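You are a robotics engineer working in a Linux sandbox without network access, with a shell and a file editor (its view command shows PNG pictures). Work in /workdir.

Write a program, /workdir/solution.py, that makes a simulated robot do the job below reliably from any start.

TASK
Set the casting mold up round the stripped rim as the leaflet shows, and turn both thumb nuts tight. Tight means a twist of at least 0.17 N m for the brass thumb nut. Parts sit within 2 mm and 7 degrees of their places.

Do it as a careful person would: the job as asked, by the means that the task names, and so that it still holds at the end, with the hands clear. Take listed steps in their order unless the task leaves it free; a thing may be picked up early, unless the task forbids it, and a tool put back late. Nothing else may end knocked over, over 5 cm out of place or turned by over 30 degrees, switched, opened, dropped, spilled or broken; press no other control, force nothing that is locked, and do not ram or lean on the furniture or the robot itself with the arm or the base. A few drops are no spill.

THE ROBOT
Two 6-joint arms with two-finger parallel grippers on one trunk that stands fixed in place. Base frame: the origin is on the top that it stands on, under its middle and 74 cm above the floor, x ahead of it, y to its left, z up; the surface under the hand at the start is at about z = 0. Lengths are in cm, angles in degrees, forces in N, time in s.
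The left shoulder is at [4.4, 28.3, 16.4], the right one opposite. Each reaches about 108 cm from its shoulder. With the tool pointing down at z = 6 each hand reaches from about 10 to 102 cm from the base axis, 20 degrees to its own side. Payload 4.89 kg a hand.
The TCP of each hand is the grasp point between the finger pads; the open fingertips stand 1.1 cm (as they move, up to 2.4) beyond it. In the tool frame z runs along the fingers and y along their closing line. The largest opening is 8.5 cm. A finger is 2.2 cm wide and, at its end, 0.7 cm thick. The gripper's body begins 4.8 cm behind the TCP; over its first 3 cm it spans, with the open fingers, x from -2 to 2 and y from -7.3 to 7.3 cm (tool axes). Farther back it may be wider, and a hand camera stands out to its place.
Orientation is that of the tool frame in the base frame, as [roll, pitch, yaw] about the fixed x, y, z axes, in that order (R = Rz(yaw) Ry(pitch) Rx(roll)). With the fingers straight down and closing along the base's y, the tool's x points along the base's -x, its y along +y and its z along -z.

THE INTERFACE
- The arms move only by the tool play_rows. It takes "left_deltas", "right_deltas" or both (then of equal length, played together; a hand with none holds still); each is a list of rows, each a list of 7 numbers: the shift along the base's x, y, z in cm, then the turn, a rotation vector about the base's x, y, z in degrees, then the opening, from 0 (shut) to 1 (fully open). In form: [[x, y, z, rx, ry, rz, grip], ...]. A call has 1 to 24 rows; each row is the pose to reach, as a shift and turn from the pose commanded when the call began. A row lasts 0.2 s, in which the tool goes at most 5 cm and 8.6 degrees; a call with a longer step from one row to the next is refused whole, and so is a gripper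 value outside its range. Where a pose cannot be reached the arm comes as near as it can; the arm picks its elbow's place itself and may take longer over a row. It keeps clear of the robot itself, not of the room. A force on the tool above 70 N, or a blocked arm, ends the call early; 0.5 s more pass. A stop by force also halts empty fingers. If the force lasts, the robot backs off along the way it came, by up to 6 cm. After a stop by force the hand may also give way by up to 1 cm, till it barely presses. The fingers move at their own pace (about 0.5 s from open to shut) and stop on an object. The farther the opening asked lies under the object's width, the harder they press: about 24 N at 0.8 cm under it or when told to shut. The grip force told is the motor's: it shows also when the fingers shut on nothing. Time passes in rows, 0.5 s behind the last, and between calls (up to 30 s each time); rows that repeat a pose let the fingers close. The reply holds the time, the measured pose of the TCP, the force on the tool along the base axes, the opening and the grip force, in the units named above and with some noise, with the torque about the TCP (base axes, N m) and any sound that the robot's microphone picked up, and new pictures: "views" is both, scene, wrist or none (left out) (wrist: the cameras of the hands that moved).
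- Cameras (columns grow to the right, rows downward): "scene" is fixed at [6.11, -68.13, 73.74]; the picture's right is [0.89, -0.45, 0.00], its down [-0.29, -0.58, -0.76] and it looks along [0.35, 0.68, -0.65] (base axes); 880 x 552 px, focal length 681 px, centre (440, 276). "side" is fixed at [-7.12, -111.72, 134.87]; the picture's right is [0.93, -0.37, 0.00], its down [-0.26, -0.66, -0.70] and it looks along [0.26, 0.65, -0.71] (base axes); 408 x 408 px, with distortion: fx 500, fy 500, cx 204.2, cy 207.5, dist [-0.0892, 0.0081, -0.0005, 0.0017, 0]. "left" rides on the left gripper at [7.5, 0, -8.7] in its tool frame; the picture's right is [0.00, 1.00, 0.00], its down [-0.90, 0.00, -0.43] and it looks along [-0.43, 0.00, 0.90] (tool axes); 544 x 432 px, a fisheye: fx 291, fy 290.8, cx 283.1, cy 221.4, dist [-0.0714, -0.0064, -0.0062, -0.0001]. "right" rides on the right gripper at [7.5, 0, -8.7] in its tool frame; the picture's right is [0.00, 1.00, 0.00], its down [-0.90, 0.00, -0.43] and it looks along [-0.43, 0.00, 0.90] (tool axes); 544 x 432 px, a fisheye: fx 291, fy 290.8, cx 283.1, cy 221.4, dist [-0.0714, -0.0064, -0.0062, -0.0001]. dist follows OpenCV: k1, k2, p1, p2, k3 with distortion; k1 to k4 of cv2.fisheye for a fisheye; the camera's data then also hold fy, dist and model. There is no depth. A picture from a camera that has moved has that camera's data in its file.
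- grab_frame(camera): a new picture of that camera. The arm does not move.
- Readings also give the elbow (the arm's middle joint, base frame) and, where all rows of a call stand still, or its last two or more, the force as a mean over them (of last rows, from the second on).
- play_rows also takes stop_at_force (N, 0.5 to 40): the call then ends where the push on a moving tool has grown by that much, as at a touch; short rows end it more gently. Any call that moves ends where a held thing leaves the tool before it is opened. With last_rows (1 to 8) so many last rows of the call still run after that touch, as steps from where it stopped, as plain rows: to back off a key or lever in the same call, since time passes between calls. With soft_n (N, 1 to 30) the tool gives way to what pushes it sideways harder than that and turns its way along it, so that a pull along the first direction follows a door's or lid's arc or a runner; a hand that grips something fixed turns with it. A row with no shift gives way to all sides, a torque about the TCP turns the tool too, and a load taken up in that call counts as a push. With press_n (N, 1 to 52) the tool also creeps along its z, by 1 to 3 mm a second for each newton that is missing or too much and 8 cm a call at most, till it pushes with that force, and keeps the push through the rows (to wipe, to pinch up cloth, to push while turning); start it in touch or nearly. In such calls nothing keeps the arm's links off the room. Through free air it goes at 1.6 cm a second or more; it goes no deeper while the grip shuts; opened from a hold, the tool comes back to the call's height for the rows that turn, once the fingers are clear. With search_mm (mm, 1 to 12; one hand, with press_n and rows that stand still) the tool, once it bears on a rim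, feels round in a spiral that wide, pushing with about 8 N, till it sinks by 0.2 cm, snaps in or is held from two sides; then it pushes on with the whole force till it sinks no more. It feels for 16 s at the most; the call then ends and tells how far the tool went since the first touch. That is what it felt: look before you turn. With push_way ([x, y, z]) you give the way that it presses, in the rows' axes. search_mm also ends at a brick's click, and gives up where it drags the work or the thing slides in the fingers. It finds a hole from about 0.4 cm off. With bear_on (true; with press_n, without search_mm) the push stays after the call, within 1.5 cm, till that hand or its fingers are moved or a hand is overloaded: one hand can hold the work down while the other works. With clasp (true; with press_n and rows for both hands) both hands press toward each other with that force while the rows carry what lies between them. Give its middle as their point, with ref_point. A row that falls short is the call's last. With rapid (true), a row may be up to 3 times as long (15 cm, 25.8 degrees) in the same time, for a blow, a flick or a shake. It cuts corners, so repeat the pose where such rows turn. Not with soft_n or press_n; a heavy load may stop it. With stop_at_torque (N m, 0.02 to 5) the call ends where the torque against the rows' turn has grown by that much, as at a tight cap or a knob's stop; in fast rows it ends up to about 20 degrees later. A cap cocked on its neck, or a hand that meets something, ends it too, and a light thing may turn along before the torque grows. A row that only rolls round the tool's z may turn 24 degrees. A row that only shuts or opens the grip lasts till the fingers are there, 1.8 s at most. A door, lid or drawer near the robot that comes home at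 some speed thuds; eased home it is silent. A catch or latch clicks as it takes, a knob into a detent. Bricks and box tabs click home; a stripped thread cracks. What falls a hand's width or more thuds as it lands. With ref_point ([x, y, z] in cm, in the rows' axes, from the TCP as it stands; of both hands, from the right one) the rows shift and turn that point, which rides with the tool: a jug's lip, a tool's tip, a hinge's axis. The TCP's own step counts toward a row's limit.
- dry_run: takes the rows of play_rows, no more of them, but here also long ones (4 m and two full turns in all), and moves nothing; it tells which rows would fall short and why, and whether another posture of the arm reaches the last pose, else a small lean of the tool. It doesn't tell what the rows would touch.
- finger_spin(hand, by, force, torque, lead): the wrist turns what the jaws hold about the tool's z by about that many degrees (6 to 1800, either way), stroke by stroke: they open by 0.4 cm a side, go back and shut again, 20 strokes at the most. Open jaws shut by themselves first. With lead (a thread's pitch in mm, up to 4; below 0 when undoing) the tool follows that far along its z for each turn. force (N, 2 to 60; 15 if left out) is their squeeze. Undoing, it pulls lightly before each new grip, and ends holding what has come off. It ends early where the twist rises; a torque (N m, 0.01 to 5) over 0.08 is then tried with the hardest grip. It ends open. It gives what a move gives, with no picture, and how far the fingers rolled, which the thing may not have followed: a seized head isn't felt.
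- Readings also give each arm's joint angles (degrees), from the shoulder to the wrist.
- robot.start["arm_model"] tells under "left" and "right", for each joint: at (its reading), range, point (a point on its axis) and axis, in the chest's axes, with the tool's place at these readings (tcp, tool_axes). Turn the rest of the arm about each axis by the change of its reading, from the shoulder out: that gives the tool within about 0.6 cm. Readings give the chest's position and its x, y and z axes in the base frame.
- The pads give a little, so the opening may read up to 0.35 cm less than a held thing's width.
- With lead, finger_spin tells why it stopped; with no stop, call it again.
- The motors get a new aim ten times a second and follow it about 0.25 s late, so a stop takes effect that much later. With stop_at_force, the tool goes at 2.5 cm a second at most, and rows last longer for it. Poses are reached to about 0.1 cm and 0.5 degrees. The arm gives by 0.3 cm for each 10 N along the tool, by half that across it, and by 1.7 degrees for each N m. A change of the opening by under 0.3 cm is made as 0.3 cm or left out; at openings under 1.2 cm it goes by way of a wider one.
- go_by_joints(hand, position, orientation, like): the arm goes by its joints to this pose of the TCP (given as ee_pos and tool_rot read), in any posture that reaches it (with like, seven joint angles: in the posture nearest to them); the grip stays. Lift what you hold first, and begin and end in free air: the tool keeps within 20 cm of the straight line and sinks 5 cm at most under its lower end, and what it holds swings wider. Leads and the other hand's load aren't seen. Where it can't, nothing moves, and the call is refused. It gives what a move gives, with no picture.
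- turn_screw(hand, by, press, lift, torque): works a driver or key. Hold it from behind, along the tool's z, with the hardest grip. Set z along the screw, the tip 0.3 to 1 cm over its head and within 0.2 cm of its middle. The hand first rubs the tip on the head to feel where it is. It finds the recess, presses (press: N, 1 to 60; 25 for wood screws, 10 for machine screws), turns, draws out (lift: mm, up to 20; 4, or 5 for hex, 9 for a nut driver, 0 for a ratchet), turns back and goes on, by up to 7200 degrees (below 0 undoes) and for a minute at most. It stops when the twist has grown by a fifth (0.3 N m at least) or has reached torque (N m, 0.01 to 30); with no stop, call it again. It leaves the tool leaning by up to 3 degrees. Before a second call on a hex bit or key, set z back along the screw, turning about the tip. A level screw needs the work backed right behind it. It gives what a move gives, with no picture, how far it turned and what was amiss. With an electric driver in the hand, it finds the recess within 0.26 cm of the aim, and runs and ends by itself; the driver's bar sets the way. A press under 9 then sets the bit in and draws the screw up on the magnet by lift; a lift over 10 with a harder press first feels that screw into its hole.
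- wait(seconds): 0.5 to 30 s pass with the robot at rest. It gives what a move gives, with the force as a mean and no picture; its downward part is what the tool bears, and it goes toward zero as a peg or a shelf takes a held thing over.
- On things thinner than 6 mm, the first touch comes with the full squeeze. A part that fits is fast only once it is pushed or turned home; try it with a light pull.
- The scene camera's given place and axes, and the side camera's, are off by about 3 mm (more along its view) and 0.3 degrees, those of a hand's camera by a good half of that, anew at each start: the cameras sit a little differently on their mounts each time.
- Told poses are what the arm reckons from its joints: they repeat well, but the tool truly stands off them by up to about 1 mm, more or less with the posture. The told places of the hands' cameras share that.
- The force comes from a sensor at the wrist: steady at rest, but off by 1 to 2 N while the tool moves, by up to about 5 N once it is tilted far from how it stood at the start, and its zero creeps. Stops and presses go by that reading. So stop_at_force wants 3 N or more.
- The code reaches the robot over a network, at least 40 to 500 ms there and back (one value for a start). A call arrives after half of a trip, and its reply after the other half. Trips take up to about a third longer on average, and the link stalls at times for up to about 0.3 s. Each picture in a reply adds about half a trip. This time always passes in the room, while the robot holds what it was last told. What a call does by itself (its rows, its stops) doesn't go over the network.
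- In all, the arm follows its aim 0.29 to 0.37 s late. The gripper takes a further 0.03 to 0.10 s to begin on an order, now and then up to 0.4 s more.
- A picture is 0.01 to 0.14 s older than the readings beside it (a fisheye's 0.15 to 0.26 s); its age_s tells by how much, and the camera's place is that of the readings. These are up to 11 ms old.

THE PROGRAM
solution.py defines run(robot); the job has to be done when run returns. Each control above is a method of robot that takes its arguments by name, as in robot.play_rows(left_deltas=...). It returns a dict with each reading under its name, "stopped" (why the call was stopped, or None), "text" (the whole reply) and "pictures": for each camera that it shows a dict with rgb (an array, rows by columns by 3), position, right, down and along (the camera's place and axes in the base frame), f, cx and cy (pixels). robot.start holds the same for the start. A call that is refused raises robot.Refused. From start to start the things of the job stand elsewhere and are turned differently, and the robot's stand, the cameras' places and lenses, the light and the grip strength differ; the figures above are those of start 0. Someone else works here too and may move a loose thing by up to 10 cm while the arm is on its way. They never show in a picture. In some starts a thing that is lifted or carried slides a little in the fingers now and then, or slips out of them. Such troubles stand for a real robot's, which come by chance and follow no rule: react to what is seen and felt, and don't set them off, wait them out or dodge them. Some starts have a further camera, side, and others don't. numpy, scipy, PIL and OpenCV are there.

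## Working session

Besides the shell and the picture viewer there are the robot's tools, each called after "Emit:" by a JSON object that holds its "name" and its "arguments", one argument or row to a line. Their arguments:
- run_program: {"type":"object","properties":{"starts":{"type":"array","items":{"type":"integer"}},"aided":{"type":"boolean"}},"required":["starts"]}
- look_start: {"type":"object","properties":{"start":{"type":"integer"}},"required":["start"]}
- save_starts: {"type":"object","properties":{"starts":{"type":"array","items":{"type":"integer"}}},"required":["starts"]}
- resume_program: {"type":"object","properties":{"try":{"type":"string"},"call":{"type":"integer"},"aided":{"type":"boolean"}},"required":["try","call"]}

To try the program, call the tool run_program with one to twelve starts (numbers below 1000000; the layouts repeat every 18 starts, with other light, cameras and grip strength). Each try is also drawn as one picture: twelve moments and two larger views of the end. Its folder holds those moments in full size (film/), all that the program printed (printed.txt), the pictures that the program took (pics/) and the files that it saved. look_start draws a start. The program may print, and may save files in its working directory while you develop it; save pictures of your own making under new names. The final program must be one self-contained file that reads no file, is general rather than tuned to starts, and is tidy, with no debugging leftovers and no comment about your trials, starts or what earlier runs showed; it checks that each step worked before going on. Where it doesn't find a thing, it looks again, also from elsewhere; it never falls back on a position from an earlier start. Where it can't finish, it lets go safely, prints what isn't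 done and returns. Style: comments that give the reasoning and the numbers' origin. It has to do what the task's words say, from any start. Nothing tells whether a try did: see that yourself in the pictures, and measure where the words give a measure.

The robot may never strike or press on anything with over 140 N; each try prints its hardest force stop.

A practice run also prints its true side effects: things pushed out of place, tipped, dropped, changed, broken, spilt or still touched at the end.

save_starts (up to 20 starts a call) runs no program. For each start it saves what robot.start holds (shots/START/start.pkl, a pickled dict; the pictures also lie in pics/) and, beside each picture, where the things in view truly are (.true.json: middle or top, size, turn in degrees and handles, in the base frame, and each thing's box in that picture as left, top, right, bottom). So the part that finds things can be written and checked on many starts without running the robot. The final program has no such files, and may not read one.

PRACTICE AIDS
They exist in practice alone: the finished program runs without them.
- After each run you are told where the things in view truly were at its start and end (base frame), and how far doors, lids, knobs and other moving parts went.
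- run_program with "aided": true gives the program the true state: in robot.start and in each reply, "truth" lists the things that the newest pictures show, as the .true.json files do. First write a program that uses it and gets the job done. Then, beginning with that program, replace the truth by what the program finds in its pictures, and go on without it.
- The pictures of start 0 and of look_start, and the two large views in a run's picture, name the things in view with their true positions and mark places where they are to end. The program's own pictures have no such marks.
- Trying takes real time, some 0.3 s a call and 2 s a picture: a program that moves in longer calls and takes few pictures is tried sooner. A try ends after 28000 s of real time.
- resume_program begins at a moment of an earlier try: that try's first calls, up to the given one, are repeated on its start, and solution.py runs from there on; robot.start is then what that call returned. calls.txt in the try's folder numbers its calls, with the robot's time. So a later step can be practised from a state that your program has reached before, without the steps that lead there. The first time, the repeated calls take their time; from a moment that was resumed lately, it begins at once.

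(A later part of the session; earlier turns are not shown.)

Emit:
{"name": "run_program", "arguments": {
  "starts": [54,55,56,57,58,59,60,61],
  "aided": true
}}

```text
start 54: the program ran to its end; ended at 1147 s after 521 calls; force stops 0; side effects: none; picture: runs/028_start54/film.png
truly, at the start (base frame, cm): green pattern plate middle [44.3, 14.5, 1.5], turned -90.0 degrees; stripped master rim middle [21.8, -15.7, 1.5], turned -12.0 degrees; red pouring cone middle [16.3, 14.7, 1.6], turned 160.0 degrees; yellow register dome middle [26.2, -14.3, 1.4], turned -117.0 degrees; yellow register dome middle [16.6, -9.9, 0.8], turned 77.0 degrees; long mold wall middle [32.0, 22.5, 3.2], turned -90.0 degrees; short mold wall middle [25.2, 22.5, 3.2], turned -90.0 degrees; long mold wall middle [35.4, 22.5, 3.2], turned -90.0 degrees; short mold wall middle [28.6, 22.5, 3.2], turned -90.0 degrees; black clamp frame middle [42.8, -27.0, 1.0], turned -90.0 degrees; brass thumb nut middle [24.8, -26.2, 1.3], turned 124.0 degrees; brass thumb nut middle [34.9, -28.2, 1.3], turned -136.0 degrees; casting mold leaflet middle [60.9, -4.0, 13.9], turned -90.0 degrees; slotted wall stand middle [30.3, 22.5, 1.3], turned -90.0 degrees
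truly, at the end (base frame, cm): green pattern plate middle [38.1, -3.9, 2.7], turned -89.0 degrees; stripped master rim middle [38.1, -3.5, 3.9], turned 34.0 degrees; red pouring cone middle [38.1, -7.0, 4.6], turned 17.0 degrees; yellow register dome middle [39.8, -0.7, 3.8], turned 59.0 degrees; yellow register dome middle [36.2, -0.7, 3.8], turned 153.0 degrees; long mold wall middle [34.8, -4.0, 4.0], turned -89.0 degrees; short mold wall middle [38.3, -9.2, 4.0], turned -179.0 degrees; long mold wall middle [41.5, -4.0, 4.0], turned 91.0 degrees; short mold wall middle [38.0, 1.4, 4.0], turned 0.0 degrees; black clamp frame middle [38.2, -4.0, 6.6], turned -89.0 degrees; brass thumb nut middle [38.2, -10.9, 7.7], turned 72.0 degrees; brass thumb nut middle [38.1, 3.1, 7.7], turned 24.0 degrees; teal club t-shirt middle [30.4, 49.1, 4.1], its own corners (two of the hem, then the upper outer ends) [[16.9, 53.5, 0.2], [30.5, 50.9, 0.1], [21.9, 41.4, 0.3], [23.5, 57.0, 0.1]], the middle of its top edge [44.4, 48.2, 0.9], 13% lying open; shipping label middle [25.5, -48.0, 7.5], turned -90.0 degrees; label feeder middle [28.1, -48.0, 3.8], turned -90.0 degrees; carton leaflet middle [52.9, -77.0, 13.3], turned -90.0 degrees
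truly, parts that move: brown carton back top flap turns from 90 (shut) to 0 (open) degrees: 0 at the start, 0 to 0 on the way, 0 at the end; brown carton right top flap turns from 90 (shut) to 0 (open) degrees: -0 at the start, -0 to -0 on the way, -0 at the end; brown carton back bottom flap turns from 90 (shut) to 0 (open) degrees: 0 at the start, 0 to 0 on the way, 0 at the end; brown carton left bottom flap turns from 90 (shut) to 0 (open) degrees: 0 at the start, 0 to 0 on the way, 0 at the end; brown carton back wall turns from 90 (shut) to 0 (open) degrees: 178 at the start, 178 to 178 on the way, 178 at the end
dome: the fingers didn't get it
short wall: dropped on purpose
long wall: dropped on purpose
long wall: the left hand: stopped in row 13 (left hand): the held thing left the tool; the commanded pose is now the measured one
frame: dropped on purpose
The mold is set up and both nuts are tight.

start 55: the program ran to its end; ended at 1690 s after 720 calls; force stops 0; side effects: none; picture: runs/028_start55/film.png
truly, at the start (base frame, cm): green pattern plate middle [44.6, 23.7, 1.5], turned -20.0 degrees; stripped master rim middle [19.4, 13.4, 1.5], turned -151.0 degrees; red pouring cone middle [11.7, -0.8, 1.6], turned 49.0 degrees; yellow register dome middle [16.2, -2.3, 0.8], turned 102.0 degrees; yellow register dome middle [21.6, -6.2, 1.4], turned -152.0 degrees; long mold wall middle [32.0, 22.5, 3.2], turned -90.0 degrees; short mold wall middle [25.2, 22.5, 3.2], turned -90.0 degrees; long mold wall middle [35.4, 22.5, 3.2], turned -90.0 degrees; short mold wall middle [28.6, 22.5, 3.2], turned -90.0 degrees; black clamp frame middle [38.4, -22.6, 1.0], turned -106.0 degrees; brass thumb nut middle [29.2, -12.4, 1.3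], turned 124.0 degrees; brass thumb nut middle [25.4, -29.6, 1.3], turned -66.0 degrees; casting mold leaflet middle [60.9, -4.0, 13.9], turned -90.0 degrees; blue project board middle [44.8, -4.0, 0.3], turned -90.0 degrees; mold base middle [38.3, -4.0, 4.4], turned -90.0 degrees; teal club t-shirt middle [30.5, 49.1, 4.1], its own corners (two of the hem, then the upper outer ends) [[16.9, 53.5, 0.2], [30.5, 50.9, 0.1], [21.9, 41.4, 0.3], [23.5, 57.0, 0.1]], the middle of its top edge [44.4, 48.2, 0.9], 13% lying open
truly, at the end (base frame, cm): green pattern plate middle [38.0, -4.0, 2.7], turned -90.0 degrees; stripped master rim middle [38.1, -3.6, 3.9], turned -139.0 degrees; red pouring cone middle [38.0, -7.1, 4.6], turned 105.0 degrees; yellow register dome middle [36.3, -0.8, 3.8], turned 46.0 degrees; yellow register dome middle [39.8, -0.9, 3.8], turned -158.0 degrees; long mold wall middle [34.8, -4.0, 4.0], turned 90.0 degrees; short mold wall middle [38.1, -9.3, 4.0], turned 0.0 degrees; long mold wall middle [41.4, -4.1, 4.0], turned -90.0 degrees; short mold wall middle [38.1, 1.2, 4.0], turned 0.0 degrees; black clamp frame middle [38.1, -4.1, 6.6], turned -90.0 degrees; brass thumb nut middle [38.1, 2.9, 7.7], turned -47.0 degrees; brass thumb nut middle [38.1, -11.1, 7.7], turned -111.0 degrees; teal club t-shirt middle [30.5, 49.1, 4.1], its own corners (two of the hem, then the upper outer ends) [[16.9, 53.5, 0.2], [30.5, 50.9, 0.1], [21.9, 41.4, 0.3], [23.5, 57.0, 0.1]], the middle of its top edge [44.4, 48.2, 0.9], 13% lying open; shipping label middle [25.5, -48.0, 7.5], turned -90.0 degrees; label feeder middle [28.1, -48.0, 3.8], turned -90.0 degrees; carton leaflet middle [52.9, -77.0, 13.3], turned -90.0 degrees
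truly, parts that move: brown carton back wall turns from 90 (shut) to 0 (open) degrees: 178 at the start, 178 to 178 on the way, 178 at the end; brown carton back bottom flap turns from 90 (shut) to 0 (open) degrees: 0 at the start, 0 to 0 on the way, 0 at the end; brown carton left top flap turns from 90 (shut) to 0 (open) degrees: 0 at the start, 0 to 0 on the way, 0 at the end; brown carton left bottom flap turns from 90 (shut) to 0 (open) degrees: 0 at the start, 0 to 0 on the way, 0 at the end
plate: dropped on purpose
plate: the fingers didn't get it
plate: the fingers didn't get it
plate: the fingers didn't get it
plate: the fingers didn't get it
plate: the fingers didn't get it
plate: the fingers didn't get it
plate: the left hand: stopped in row 18 (left hand): the held thing left the tool; the commanded pose is now the measured one
short wall: dropped on purpose
long wall: dropped on purpose
The mold is set up and both nuts are tight.

start 56: the program ran to its end; ended at 1258 s after 480 calls; force stops 0; side effects: none; picture: runs/028_start56/film.png
truly, at the start (base frame, cm): green pattern plate middle [43.1, 19.4, 1.5], turned -84.0 degrees; stripped master rim middle [30.0, 9.9, 1.5], turned -77.0 degrees; red pouring cone middle [40.7, 9.7, 2.2], turned -165.0 degrees; yellow register dome middle [15.1, 1.1, 0.8], turned -9.0 degrees; yellow register dome middle [25.7, -30.3, 1.4], turned -177.0 degrees; long mold wall middle [32.0, 22.5, 3.2], turned -90.0 degrees; short mold wall middle [25.2, 22.5, 3.2], turned -90.0 degrees; long mold wall middle [35.4, 22.5, 3.2], turned -90.0 degrees; short mold wall middle [28.6, 22.5, 3.2], turned -90.0 degrees; black clamp frame middle [42.8, -27.0, 1.0], turned -90.0 degrees; brass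 thumb nut middle [27.9, -5.3, 1.3], turned -165.0 degrees; brass thumb nut middle [20.4, -14.1, 1.3], turned -17.0 degrees; casting mold leaflet middle [60.9, -4.0, 13.9], turned -90.0 degrees; blue project board middle [44.8, -4.0, 0.3], turned -90.0 degrees; mold base middle [38.3, -4.0, 4.4], turned -90.0 degrees; slotted wall stand middle [30.3, 22.5, 1.3], turned -90.0 degrees
truly, at the end (base frame, cm): green pattern plate middle [38.1, -3.8, 2.7], turned -89.0 degrees; stripped master rim middle [38.1, -3.4, 3.9], turned -28.0 degrees; red pouring cone middle [38.1, -6.9, 4.6], turned -152.0 degrees; yellow register dome middle [39.8, -0.6, 3.8], turned -44.0 degrees; yellow register dome middle [36.2, -0.7, 3.8], turned 89.0 degrees; long mold wall middle [34.8, -3.9, 4.0], turned -89.0 degrees; short mold wall middle [38.2, -9.2, 4.0], turned -179.0 degrees; long mold wall middle [41.4, -3.9, 4.0], turned -89.0 degrees; short mold wall middle [38.0, 1.4, 4.0], turned 1.0 degrees; black clamp frame middle [38.0, -3.9, 6.6], turned -89.0 degrees; brass thumb nut middle [38.0, 3.1, 7.7], turned -88.0 degrees; brass thumb nut middle [38.2, -10.9, 7.7], turned -66.0 degrees; teal club t-shirt middle [30.5, 49.1, 4.1], its own corners (two of the hem, then the upper outer ends) [[16.9, 53.5, 0.2], [30.5, 50.9, 0.1], [21.9, 41.4, 0.3], [23.5, 57.0, 0.1]], the middle of its top edge [44.4, 48.2, 0.9], 13% lying open; shipping label middle [25.5, -48.0, 7.5], turned -90.0 degrees; label feeder middle [28.1, -48.0, 3.8], turned -90.0 degrees; carton leaflet middle [52.9, -77.0, 13.3], turned -90.0 degrees
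truly, parts that move: brown carton front bottom flap turns from 90 (shut) to 0 (open) degrees: 0 at the start, 0 to 0 on the way, 0 at the end; brown carton left bottom flap turns from 90 (shut) to 0 (open) degrees: 0 at the start, 0 to 0 on the way, 0 at the end; brown carton back wall turns from 90 (shut) to 0 (open) degrees: 178 at the start, 178 to 178 on the way, 178 at the end; brown carton back bottom flap turns from 90 (shut) to 0 (open) degrees: 0 at the start, 0 to 0 on the way, 0 at the end; brown carton left top flap turns from 90 (shut) to 0 (open) degrees: 0 at the start, 0 to 0 on the way, 0 at the end
rim: dropped on purpose
short wall: dropped on purpose
nut: dropped on purpose
The mold is set up and both nuts are tight.

start 57: the program ran to its end; ended at 1322 s after 558 calls; force stops 0; side effects: none; picture: runs/028_start57/film.png
truly, at the start (base frame, cm): green pattern plate middle [44.3, 9.5, 1.5], turned -90.0 degrees; stripped master rim middle [16.9, 17.9, 1.3], turned -137.0 degrees; red pouring cone middle [27.2, -8.4, 2.2], turned -134.0 degrees; yellow register dome middle [35.5, 7.5, 1.4], turned 52.0 degrees; yellow register dome middle [16.0, 0.3, 0.8], turned -99.0 degrees; long mold wall middle [32.0, 17.5, 3.2], turned -90.0 degrees; short mold wall middle [25.2, 17.5, 3.2], turned -90.0 degrees; long mold wall middle [35.4, 17.5, 3.2], turned -90.0 degrees; short mold wall middle [28.6, 17.5, 3.2], turned -90.0 degrees; black clamp frame middle [33.0, -34.6, 1.0], turned -61.0 degrees; brass thumb nut middle [20.6, -9.0, 1.3], turned -157.0 degrees; brass thumb nut middle [27.1, -22.9, 1.3], turned -3.0 degrees; casting mold leaflet middle [60.9, -9.0, 13.9], turned -90.0 degrees; blue project board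 middle [44.8, -9.0, 0.3], turned -90.0 degrees; mold base middle [38.3, -9.0, 4.4], turned -90.0 degrees; shipping label middle [25.5, -53.0, 7.5], turned -90.0 degrees
truly, at the end (base frame, cm): green pattern plate middle [38.4, -9.0, 2.7], turned -90.0 degrees; stripped master rim middle [38.4, -8.7, 3.9], turned 125.0 degrees; red pouring cone middle [38.4, -12.2, 4.6], turned -74.0 degrees; yellow register dome middle [40.2, -5.9, 3.8], turned -170.0 degrees; yellow register dome middle [36.6, -5.8, 3.8], turned -165.0 degrees; long mold wall middle [32.0, 17.5, 3.2], turned -90.0 degrees; short mold wall middle [38.3, -14.3, 4.0], turned 0.0 degrees; long mold wall middle [49.0, -2.6, 0.9], turned 89.0 degrees; short mold wall middle [38.3, -3.7, 4.0], turned 0.0 degrees; black clamp frame middle [33.0, -34.6, 1.0], turned -61.0 degrees; brass thumb nut middle [20.6, -9.0, 1.3], turned -157.0 degrees; brass thumb nut middle [27.1, -22.9, 1.3], turned -3.0 degrees; teal club t-shirt middle [30.3, 43.8, 4.0], its own corners (two of the hem, then the upper outer ends) [[16.9, 48.5, 0.2], [30.5, 45.9, 0.1], [21.9, 36.4, 0.3], [23.5, 52.0, 0.1]], the middle of its top edge [44.4, 43.2, 0.9], 13% lying open; shipping label middle [25.5, -53.0, 7.5], turned -90.0 degrees; label feeder middle [28.1, -53.0, 3.8], turned -90.0 degrees; casting mold leaflet middle [60.9, -9.0, 13.9], turned -90.0 degrees
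truly, parts that move: brown carton back top flap turns from 90 (shut) to 0 (open) degrees: 0 at the start, 0 to 0 on the way, 0 at the end; brown carton back bottom flap turns from 90 (shut) to 0 (open) degrees: 0 at the start, 0 to 0 on the way, 0 at the end
dome: the fingers didn't get it
rim: it is not where it was seen
cone: dropped on purpose
long wall: dropped on purpose
long wall: the right hand: stopped in row 5 (right hand): the held thing left the tool; the commanded pose is now the measured one
long wall: the right hand: stopped in row 3 (right hand): the held thing left the tool; the commanded pose is now the measured one
Not done: long wall, long wall, frame, nut, nut

start 58: the program ran to its end; ended at 1340 s after 460 calls; force stops 0; side effects: none; picture: runs/028_start58/film.png
truly, at the start (base frame, cm): green pattern plate middle [43.6, 27.8, 1.5], turned 125.0 degrees; stripped master rim middle [28.6, 11.4, 1.5], turned -56.0 degrees; red pouring cone middle [18.4, -8.1, 2.2], turned 48.0 degrees; yellow register dome middle [23.7, 13.3, 1.4], turned -23.0 degrees; yellow register dome middle [11.7, 5.7, 0.8], turned -146.0 degrees; long mold wall middle [32.0, 22.5, 3.2], turned -90.0 degrees; short mold wall middle [25.2, 22.5, 3.2], turned -90.0 degrees; long mold wall middle [35.4, 22.5, 3.2], turned -90.0 degrees; short mold wall middle [28.6, 22.5, 3.2], turned -90.0 degrees; black clamp frame middle [42.8, -27.0, 1.0], turned -90.0 degrees; brass thumb nut middle [34.4, 8.5, 1.3], turned -41.0 degrees; brass thumb nut middle [38.5, -16.0, 1.3], turned 162.0 degrees; casting mold leaflet middle [60.9, -4.0, 13.9], turned -90.0 degrees; blue project board middle [44.8, -4.0, 0.3], turned -90.0 degrees; mold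 base middle [38.3, -4.0, 4.4], turned -90.0 degrees; slotted wall stand middle [30.3, 22.5, 1.3], turned -90.0 degrees
truly, at the end (base frame, cm): green pattern plate middle [38.0, -3.8, 2.7], turned -87.0 degrees; stripped master rim middle [38.0, -3.5, 3.9], turned -90.0 degrees; red pouring cone middle [38.2, -6.9, 4.6], turned 57.0 degrees; yellow register dome middle [39.7, -0.6, 3.8], turned 117.0 degrees; yellow register dome middle [36.1, -0.8, 3.8], turned 122.0 degrees; long mold wall middle [34.7, -4.0, 4.0], turned -87.0 degrees; short mold wall middle [38.4, -9.1, 4.0], turned -177.0 degrees; long mold wall middle [41.3, -3.6, 4.0], turned -87.0 degrees; short mold wall middle [37.7, 1.5, 4.0], turned 4.0 degrees; black clamp frame middle [38.0, -3.8, 6.6], turned -86.0 degrees; brass thumb nut middle [37.6, 3.2, 7.7], turned 101.0 degrees; brass thumb nut middle [38.4, -10.8, 7.7], turned 115.0 degrees; teal club t-shirt middle [30.4, 49.1, 4.1], its own corners (two of the hem, then the upper outer ends) [[16.9, 53.5, 0.2], [30.5, 50.9, 0.1], [21.9, 41.4, 0.3], [23.5, 57.0, 0.1]], the middle of its top edge [44.4, 48.2, 0.9], 13% lying open; shipping label middle [25.5, -48.0, 7.5], turned -90.0 degrees; label feeder middle [28.1, -48.0, 3.8], turned -90.0 degrees; carton leaflet middle [52.9, -77.0, 13.3], turned -90.0 degrees
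truly, parts that move: brown carton back wall turns from 90 (shut) to 0 (open) degrees: 178 at the start, 178 to 178 on the way, 178 at the end; brown carton back bottom flap turns from 90 (shut) to 0 (open) degrees: 0 at the start, 0 to 0 on the way, 0 at the end; brown carton left bottom flap turns from 90 (shut) to 0 (open) degrees: 0 at the start, 0 to 0 on the way, 0 at the end
plate: the left hand: stopped in row 3 (left hand): the held thing left the tool; the commanded pose is now the measured one
dome: dropped on purpose
short wall: dropped on purpose
nut: dropped on purpose
The mold is set up and both nuts are tight.

start 59: the program ran to its end; ended at 1723 s after 601 calls; force stops 0; side effects: none; picture: runs/028_start59/film.png
truly, at the start (base frame, cm): green pattern plate middle [43.0, 20.9, 1.5], turned -178.0 degrees; stripped master rim middle [29.7, -5.6, 1.5], turned 177.0 degrees; red pouring cone middle [16.1, 22.1, 1.0], turned -77.0 degrees; yellow register dome middle [14.5, 1.1, 0.7], turned 22.0 degrees; yellow register dome middle [24.6, -21.7, 1.4], turned 65.0 degrees; long mold wall middle [32.0, 22.5, 3.2], turned -90.0 degrees; short mold wall middle [25.2, 22.5, 3.2], turned -90.0 degrees; long mold wall middle [35.4, 22.5, 3.2], turned -90.0 degrees; short mold wall middle [28.6, 22.5, 3.2], turned -90.0 degrees; black clamp frame middle [38.7, -27.9, 1.0], turned 87.0 degrees; brass thumb nut middle [17.9, -7.2, 1.3], turned -10.0 degrees; brass thumb nut middle [29.7, -21.6, 1.3], turned -151.0 degrees; casting mold leaflet middle [60.9, -4.0, 13.9], turned -90.0 degrees; blue project board middle [44.8, -4.0, 0.3], turned -90.0 degrees; mold base middle [38.3, -4.0, 4.4], turned -90.0 degrees
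truly, at the end (base frame, cm): green pattern plate middle [38.0, -4.2, 2.7], turned -91.0 degrees; stripped master rim middle [38.1, -3.8, 3.9], turned 129.0 degrees; red pouring cone middle [38.0, -7.3, 4.6], turned -110.0 degrees; yellow register dome middle [39.9, -1.0, 3.8], turned 71.0 degrees; yellow register dome middle [36.3, -0.9, 3.8], turned 143.0 degrees; long mold wall middle [34.8, -4.2, 4.0], turned -91.0 degrees; short mold wall middle [38.0, -9.5, 4.0], turned -1.0 degrees; long mold wall middle [41.4, -4.2, 4.0], turned -91.0 degrees; short mold wall middle [38.2, 1.1, 4.0], turned 179.0 degrees; black clamp frame middle [38.2, -4.1, 6.6], turned 89.0 degrees; brass thumb nut middle [38.2, 2.8, 7.7], turned 98.0 degrees; brass thumb nut middle [38.0, -11.2, 7.7], turned 62.0 degrees; teal club t-shirt middle [30.5, 49.1, 4.1], its own corners (two of the hem, then the upper outer ends) [[16.9, 53.5, 0.2], [30.5, 50.9, 0.1], [21.9, 41.4, 0.3], [23.5, 57.0, 0.1]], the middle of its top edge [44.4, 48.2, 0.9], 13% lying open; shipping label middle [25.5, -48.0, 7.5], turned -90.0 degrees; label feeder middle [28.1, -48.0, 3.8], turned -90.0 degrees; carton leaflet middle [52.9, -77.0, 13.3], turned -90.0 degrees
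truly, parts that move: brown carton left wall turns from 90 (shut) to 0 (open) degrees: 2 at the start, 2 to 2 on the way, 2 at the end; brown carton back top flap turns from 90 (shut) to 0 (open) degrees: 0 at the start, 0 to 0 on the way, 0 at the end; brown carton back wall turns from 90 (shut) to 0 (open) degrees: 178 at the start, 178 to 178 on the way, 178 at the end; brown carton back bottom flap turns from 90 (shut) to 0 (open) degrees: 0 at the start, 0 to 0 on the way, 0 at the end
plate: dropped on purpose
plate: the fingers didn't get it
plate: the fingers didn't get it
plate: the fingers didn't get it
plate: the fingers didn't get it
plate: the fingers didn't get it
plate: the fingers didn't get it
long wall: dropped on purpose
frame: dropped on purpose
The mold is set up and both nuts are tight.

start 60: the program ran to its end; ended at 1330 s after 463 calls; force stops 0; side effects: none; picture: runs/028_start60/film.png
truly, at the start (base frame, cm): green pattern plate middle [44.4, 25.4, 1.5], turned 118.0 degrees; stripped master rim middle [41.6, -18.8, 1.5], turned -22.0 degrees; red pouring cone middle [35.6, -26.4, 2.2], turned -62.0 degrees; yellow register dome middle [31.1, 6.2, 1.4], turned 36.0 degrees; yellow register dome middle [36.2, -19.2, 1.4], turned -70.0 degrees; long mold wall middle [32.0, 22.5, 3.2], turned -90.0 degrees; short mold wall middle [25.2, 22.5, 3.2], turned -90.0 degrees; long mold wall middle [35.4, 22.5, 3.2], turned -90.0 degrees; short mold wall middle [28.6, 22.5, 3.2], turned -90.0 degrees; black clamp frame middle [19.4, -27.5, 1.0], turned -87.0 degrees; brass thumb nut middle [42.9, -27.8, 1.3], turned 28.0 degrees; brass thumb nut middle [18.6, -15.0, 1.3], turned 127.0 degrees; casting mold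 leaflet middle [60.9, -4.0, 13.9], turned -90.0 degrees; blue project board middle [44.8, -4.0, 0.3], turned -90.0 degrees; mold base middle [38.3, -4.0, 4.4], turned -90.0 degrees; slotted wall stand middle [30.3, 22.5, 1.3], turned -90.0 degrees
truly, at the end (base frame, cm): green pattern plate middle [38.2, -3.9, 2.7], turned -89.0 degrees; stripped master rim middle [38.1, -3.5, 3.9], turned -28.0 degrees; red pouring cone middle [38.2, -7.0, 4.6], turned 140.0 degrees; yellow register dome middle [39.9, -0.7, 3.8], turned 8.0 degrees; yellow register dome middle [36.3, -0.7, 3.8], turned -78.0 degrees; long mold wall middle [34.8, -3.9, 4.0], turned -89.0 degrees; short mold wall middle [38.2, -9.2, 4.0], turned 1.0 degrees; long mold wall middle [41.4, -3.8, 4.0], turned -89.0 degrees; short mold wall middle [38.1, 1.4, 4.0], turned 1.0 degrees; black clamp frame middle [38.1, -3.9, 6.6], turned -89.0 degrees; brass thumb nut middle [38.2, -10.9, 7.7], turned -29.0 degrees; brass thumb nut middle [38.0, 3.1, 7.7], turned -59.0 degrees; teal club t-shirt middle [30.5, 49.1, 4.1], its own corners (two of the hem, then the upper outer ends) [[16.9, 53.5, 0.2], [30.5, 50.9, 0.1], [21.9, 41.4, 0.3], [23.5, 57.0, 0.1]], the middle of its top edge [44.4, 48.2, 0.9], 13% lying open; shipping label middle [25.5, -48.0, 7.5], turned -90.0 degrees; label feeder middle [28.1, -48.0, 3.8], turned -90.0 degrees; carton leaflet middle [52.9, -77.0, 13.3], turned -90.0 degrees
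truly, parts that move: brown carton back wall turns from 90 (shut) to 0 (open) degrees: 178 at the start, 178 to 178 on the way, 178 at the end; brown carton back bottom flap turns from 90 (shut) to 0 (open) degrees: 0 at the start, 0 to 0 on the way, 0 at the end; brown carton left top flap turns from 90 (shut) to 0 (open) degrees: 0 at the start, 0 to 0 on the way, 0 at the end; brown carton left bottom flap turns from 90 (shut) to 0 (open) degrees: 0 at the start, 0 to 0 on the way, 0 at the end
dome: dropped on purpose
rim: dropped on purpose
short wall: dropped on purpose
long wall: the left hand: stopped in row 5 (left hand): the held thing left the tool; the commanded pose is now the measured one
The mold is set up and both nuts are tight.

start 61: the program ran to its end; ended at 1155 s after 452 calls; force stops 0; side effects: none; picture: runs/028_start61/film.png
truly, at the start (base frame, cm): green pattern plate middle [44.3, 14.5, 1.5], turned -90.0 degrees; stripped master rim middle [18.7, 10.6, 1.5], turned 7.0 degrees; red pouring cone middle [18.5, -16.3, 2.2], turned 22.0 degrees; yellow register dome middle [16.1, 5.9, 0.8], turned 77.0 degrees; yellow register dome middle [22.7, -17.9, 1.4], turned 57.0 degrees; long mold wall middle [32.0, 22.5, 3.2], turned -90.0 degrees; short mold wall middle [25.2, 22.5, 3.2], turned -90.0 degrees; long mold wall middle [35.4, 22.5, 3.2], turned -90.0 degrees; short mold wall middle [28.6, 22.5, 3.2], turned -90.0 degrees; black clamp frame middle [40.8, -27.8, 1.0], turned 178.0 degrees; brass thumb nut middle [19.5, -11.5, 1.3], turned 101.0 degrees; brass thumb nut middle [19.4, -6.3, 1.3], turned -85.0 degrees; casting mold leaflet middle [60.9, -4.0, 13.9], turned -90.0 degrees; blue project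 board middle [44.8, -4.0, 0.3], turned -90.0 degrees; mold base middle [38.3, -4.0, 4.4], turned -90.0 degrees; slotted wall stand middle [30.3, 22.5, 1.3], turned -90.0 degrees
truly, at the end (base frame, cm): green pattern plate middle [38.2, -4.0, 2.7], turned -90.0 degrees; stripped master rim middle [38.2, -3.7, 3.9], turned -4.0 degrees; red pouring cone middle [38.2, -7.2, 4.6], turned 37.0 degrees; yellow register dome middle [36.4, -0.9, 3.8], turned 18.0 degrees; yellow register dome middle [40.0, -0.8, 3.8], turned -133.0 degrees; long mold wall middle [34.9, -3.9, 4.0], turned -90.0 degrees; short mold wall middle [38.2, -9.3, 4.0], turned 180.0 degrees; long mold wall middle [41.5, -4.0, 4.0], turned -90.0 degrees; short mold wall middle [38.1, 1.3, 4.0], turned 0.0 degrees; black clamp frame middle [38.1, -3.9, 6.6], turned -90.0 degrees; brass thumb nut middle [38.2, -11.0, 7.7], turned 37.0 degrees; brass thumb nut middle [38.1, 3.0, 7.7], turned 93.0 degrees; teal club t-shirt middle [30.5, 49.1, 4.1], its own corners (two of the hem, then the upper outer ends) [[16.9, 53.5, 0.2], [30.5, 50.9, 0.1], [21.9, 41.4, 0.3], [23.5, 57.0, 0.1]], the middle of its top edge [44.4, 48.2, 0.9], 13% lying open; shipping label middle [25.5, -48.0, 7.5], turned -90.0 degrees; label feeder middle [28.1, -48.0, 3.8], turned -90.0 degrees; carton leaflet middle [52.9, -77.0, 13.3], turned -90.0 degrees
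truly, parts that move: brown carton back bottom flap turns from 90 (shut) to 0 (open) degrees: 0 at the start, 0 to 0 on the way, 0 at the end; brown carton back wall turns from 90 (shut) to 0 (open) degrees: 178 at the start, 178 to 178 on the way, 178 at the end; brown carton front bottom flap turns from 90 (shut) to 0 (open) degrees: 0 at the start, 0 to 0 on the way, 0 at the end
short wall: dropped on purpose
long wall: dropped on purpose
nut: dropped on purpose
The mold is set up and both nuts are tight.
```

```bash
cd /workdir; awk '/== 7 long/{p=1} p' runs/028_start57/log.txt | cut -c1-220
```

```text
== 7 long wall clock 716.6 view 100 cpu 140
  find 101 LONG_WALL guesses 3 ['1.40/0.86 t0', '1.34/0.90free t1', '1.21/0.71 t0']
  part (35.40 17.52 1.02 | 0.2 -0.0 89.8) over seat inf
  grip right (35.39 17.54 6.60 | 180.0 0.0 89.5) width 0.5 0.49 [-0.5  0.1  0.5] up None
  INJECTED DROP at (41.56 -8.94 15.53 | -180.0 0.3 89.6)
long wall: dropped on purpose
== 7 long wall clock 739.6 view 103 cpu 140
  base 104 (38.26 -8.98 0.56 | -0.1 -0.0 -90.3) 0.81
  find 104 LONG_WALL guesses 15 ['1.34/0.76 t90', '1.34/0.76 t90', '1.32/0.76 t90']
  find 107 LONG_WALL guesses 27 ['1.25/0.76free t69', '1.25/0.76free t110', '1.25/0.75free t69']
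  part (41.87 4.12 0.78 | -69.4 0.2 155.2) over seat inf
  nudge (36.47 -0.07 4.61 | 180.0 0.0 155.2) (38.15 3.56 4.61 | 180.0 0.0 155.2)
== 7 long wall clock 779.1 view 109 cpu 151
  find 110 LONG_WALL guesses 5 ['1.52/0.93 t90', '1.42/0.94free t90', '1.28/0.74 t90']
  find 113 LONG_WALL guesses 2 ['1.38/0.79 t90', '1.29/0.81free t89']
  part (42.12 4.81 0.89 | -89.9 0.0 158.8) over seat inf
  grip right (36.68 4.60 3.25 | -179.7 34.9 159.0) width 4.4 4.41 [-1.9 -1.2  1.4] up [1. 0. 0.]
  put down (45.79 10.05 5.45 | 68.8 -90.0 0.0) tool (42.80 8.85 10.44 | -180.0 -55.1 -21.2) picky True
long wall: the right hand: stopped in row 5 (right hand): the held thing left the tool; the commanded pose is now the measured one
== 7 long wall clock 819.0 view 115 cpu 156
  find 116 LONG_WALL guesses 8 ['1.53/0.94 t90', '1.53/0.94 t90', '1.53/0.94 t90']
  find 119 LONG_WALL guesses 2 ['1.46/0.87 t90', '1.34/0.85free t89']
  part (38.49 6.35 0.89 | -89.9 0.1 158.6) over seat inf
  grip right (36.45 4.84 3.27 | -179.8 35.2 158.6) width 4.4 4.41 [-1.6 -2.4  1.6] up [1. 0. 0.]
  put down (45.80 10.05 5.45 | 68.6 -90.0 0.0) tool (42.78 8.87 6.80 | -180.0 -54.9 -21.4) picky True
long wall: the right hand: stopped in row 3 (right hand): the held thing left the tool; the commanded pose is now the measured one
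== 7 long wall clock 867.4 view 121 cpu 161
bench base (38.23 -9.05 0.58 | -0.1 -0.0 -90.2) stand (30.30 17.50 0.57 | -0.0 -0.1 89.7) leaflet (51.20 -9.40 0.60 | 0.0 0.0 0.0) board x 17.8
   LONG_WALL 32.0 17.5; FRAME 32.9 -34.6; LONG_WALL 50.4 3.8 t56; NUT 20.6 -9.0; NUT 27.0 -22.9
  find 129 LONG_WALL guesses 28 ['1.33/0.83free t57', '1.32/0.83free t125', '1.32/0.83free t125']
  part (48.61 3.98 0.80 | 55.4 -0.4 89.8) over seat inf
  nudge (50.13 10.82 3.70 | -180.0 0.0 179.8) (50.12 6.82 3.70 | -180.0 0.0 179.8)
== 7 long wall clock 955.6 view 131 cpu 199
  find 132 LONG_WALL guesses 49 ['1.33/0.84free t94', '1.28/0.79free t87', '1.28/0.79free t93']
  find 135 LONG_WALL guesses 50 ['1.21/0.63 t90', '1.21/0.63 t90', '1.21/0.63 t90']
  part (46.76 2.61 0.88 | 90.0 0.0 89.9) over seat inf
  nudge (48.98 9.45 3.26 | 180.0 0.0 179.9) (48.97 5.45 3.26 | 180.0 0.0 179.9)
== 7 long wall clock 1011.5 view 137 cpu 228
  find 138 LONG_WALL guesses 53 ['1.21/0.62 t90', '1.21/0.62 t90', '1.20/0.62 t90']
  part (46.76 2.56 0.88 | 90.0 0.0 89.7) over seat inf
  nudge (49.00 9.40 3.25 | 180.0 0.0 179.7) (48.98 5.40 3.25 | 180.0 0.0 179.7)
== 7 long wall clock 1050.3 view 140 cpu 249
  find 141 LONG_WALL guesses 59 ['1.23/0.65 t90', '1.23/0.65 t90', '1.23/0.65 t90']
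  part (46.74 2.33 0.88 | 90.0 0.0 89.6) over seat inf
  nudge (48.99 9.17 3.26 | -180.0 0.0 179.6) (48.96 5.17 3.26 | -180.0 0.0 179.6)
== 7 long wall clock 1089.4 view 143 cpu 270
  find 144 LONG_WALL guesses 10 ['1.39/0.81 t90', '1.25/0.67 t90', '1.25/0.66 t90']
  part (51.16 1.61 0.86 | 89.9 -0.0 -90.7) over seat inf
  nudge (49.04 8.48 3.24 | 180.0 0.0 179.3) (48.99 4.49 3.24 | 180.0 0.0 179.3)
== 7 long wall clock 1121.3 view 146 cpu 284
  find 147 LONG_WALL guesses 35 ['1.23/0.65 t90', '1.23/0.65 t90', '1.23/0.65 t90']
  part (46.75 1.44 0.87 | 90.1 0.0 88.9) over seat inf
  nudge (49.07 8.24 3.24 | 180.0 0.0 178.9) (49.00 4.25 3.24 | 180.0 0.0 178.9)
== 7 long wall clock 1158.2 view 149 cpu 303
  find 150 LONG_WALL guesses 43 ['1.25/0.66 t90', '1.24/0.66 t90', '1.24/0.66 t90']
  part (51.15 1.15 0.88 | -89.9 -0.0 89.0) over seat inf
  nudge (49.08 8.04 3.26 | -180.0 0.0 179.0) (49.01 4.04 3.26 | -180.0 0.0 179.0)
== 7 long wall clock 1195.8 view 152 cpu 322
  find 153 LONG_WALL guesses 52 ['1.28/0.70 t90', '1.28/0.70 t90', '1.28/0.70 t90']
  part (46.69 1.09 0.88 | 90.0 0.1 89.0) over seat inf
  nudge (49.00 7.91 3.25 | 180.0 0.0 179.0) (48.93 3.91 3.25 | 180.0 0.0 179.0)
== 7 long wall clock 1235.2 view 155 cpu 344
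  find 156 LONG_WALL guesses 50 ['1.26/0.68 t90', '1.26/0.68 t90', '1.26/0.68 t90']
  part (46.69 0.94 0.88 | 90.0 0.1 88.9) over seat inf
  nudge (49.01 7.75 3.25 | 180.0 0.0 178.9) (48.94 3.75 3.25 | 180.0 0.0 178.9)
== 7 long wall clock 1276.1 view 158 cpu 365
  find 159 LONG_WALL guesses 12 ['1.32/0.74 t90', '1.31/0.74 t90', '1.31/0.74 t90']
  part (46.67 -1.66 0.89 | 90.0 0.1 89.0) over seat inf
  nudge (48.99 5.16 3.26 | 180.0 0.0 179.0) (48.92 1.16 3.26 | 180.0 0.0 179.0)
Not done: long wall, long wall, frame, nut, nut
```

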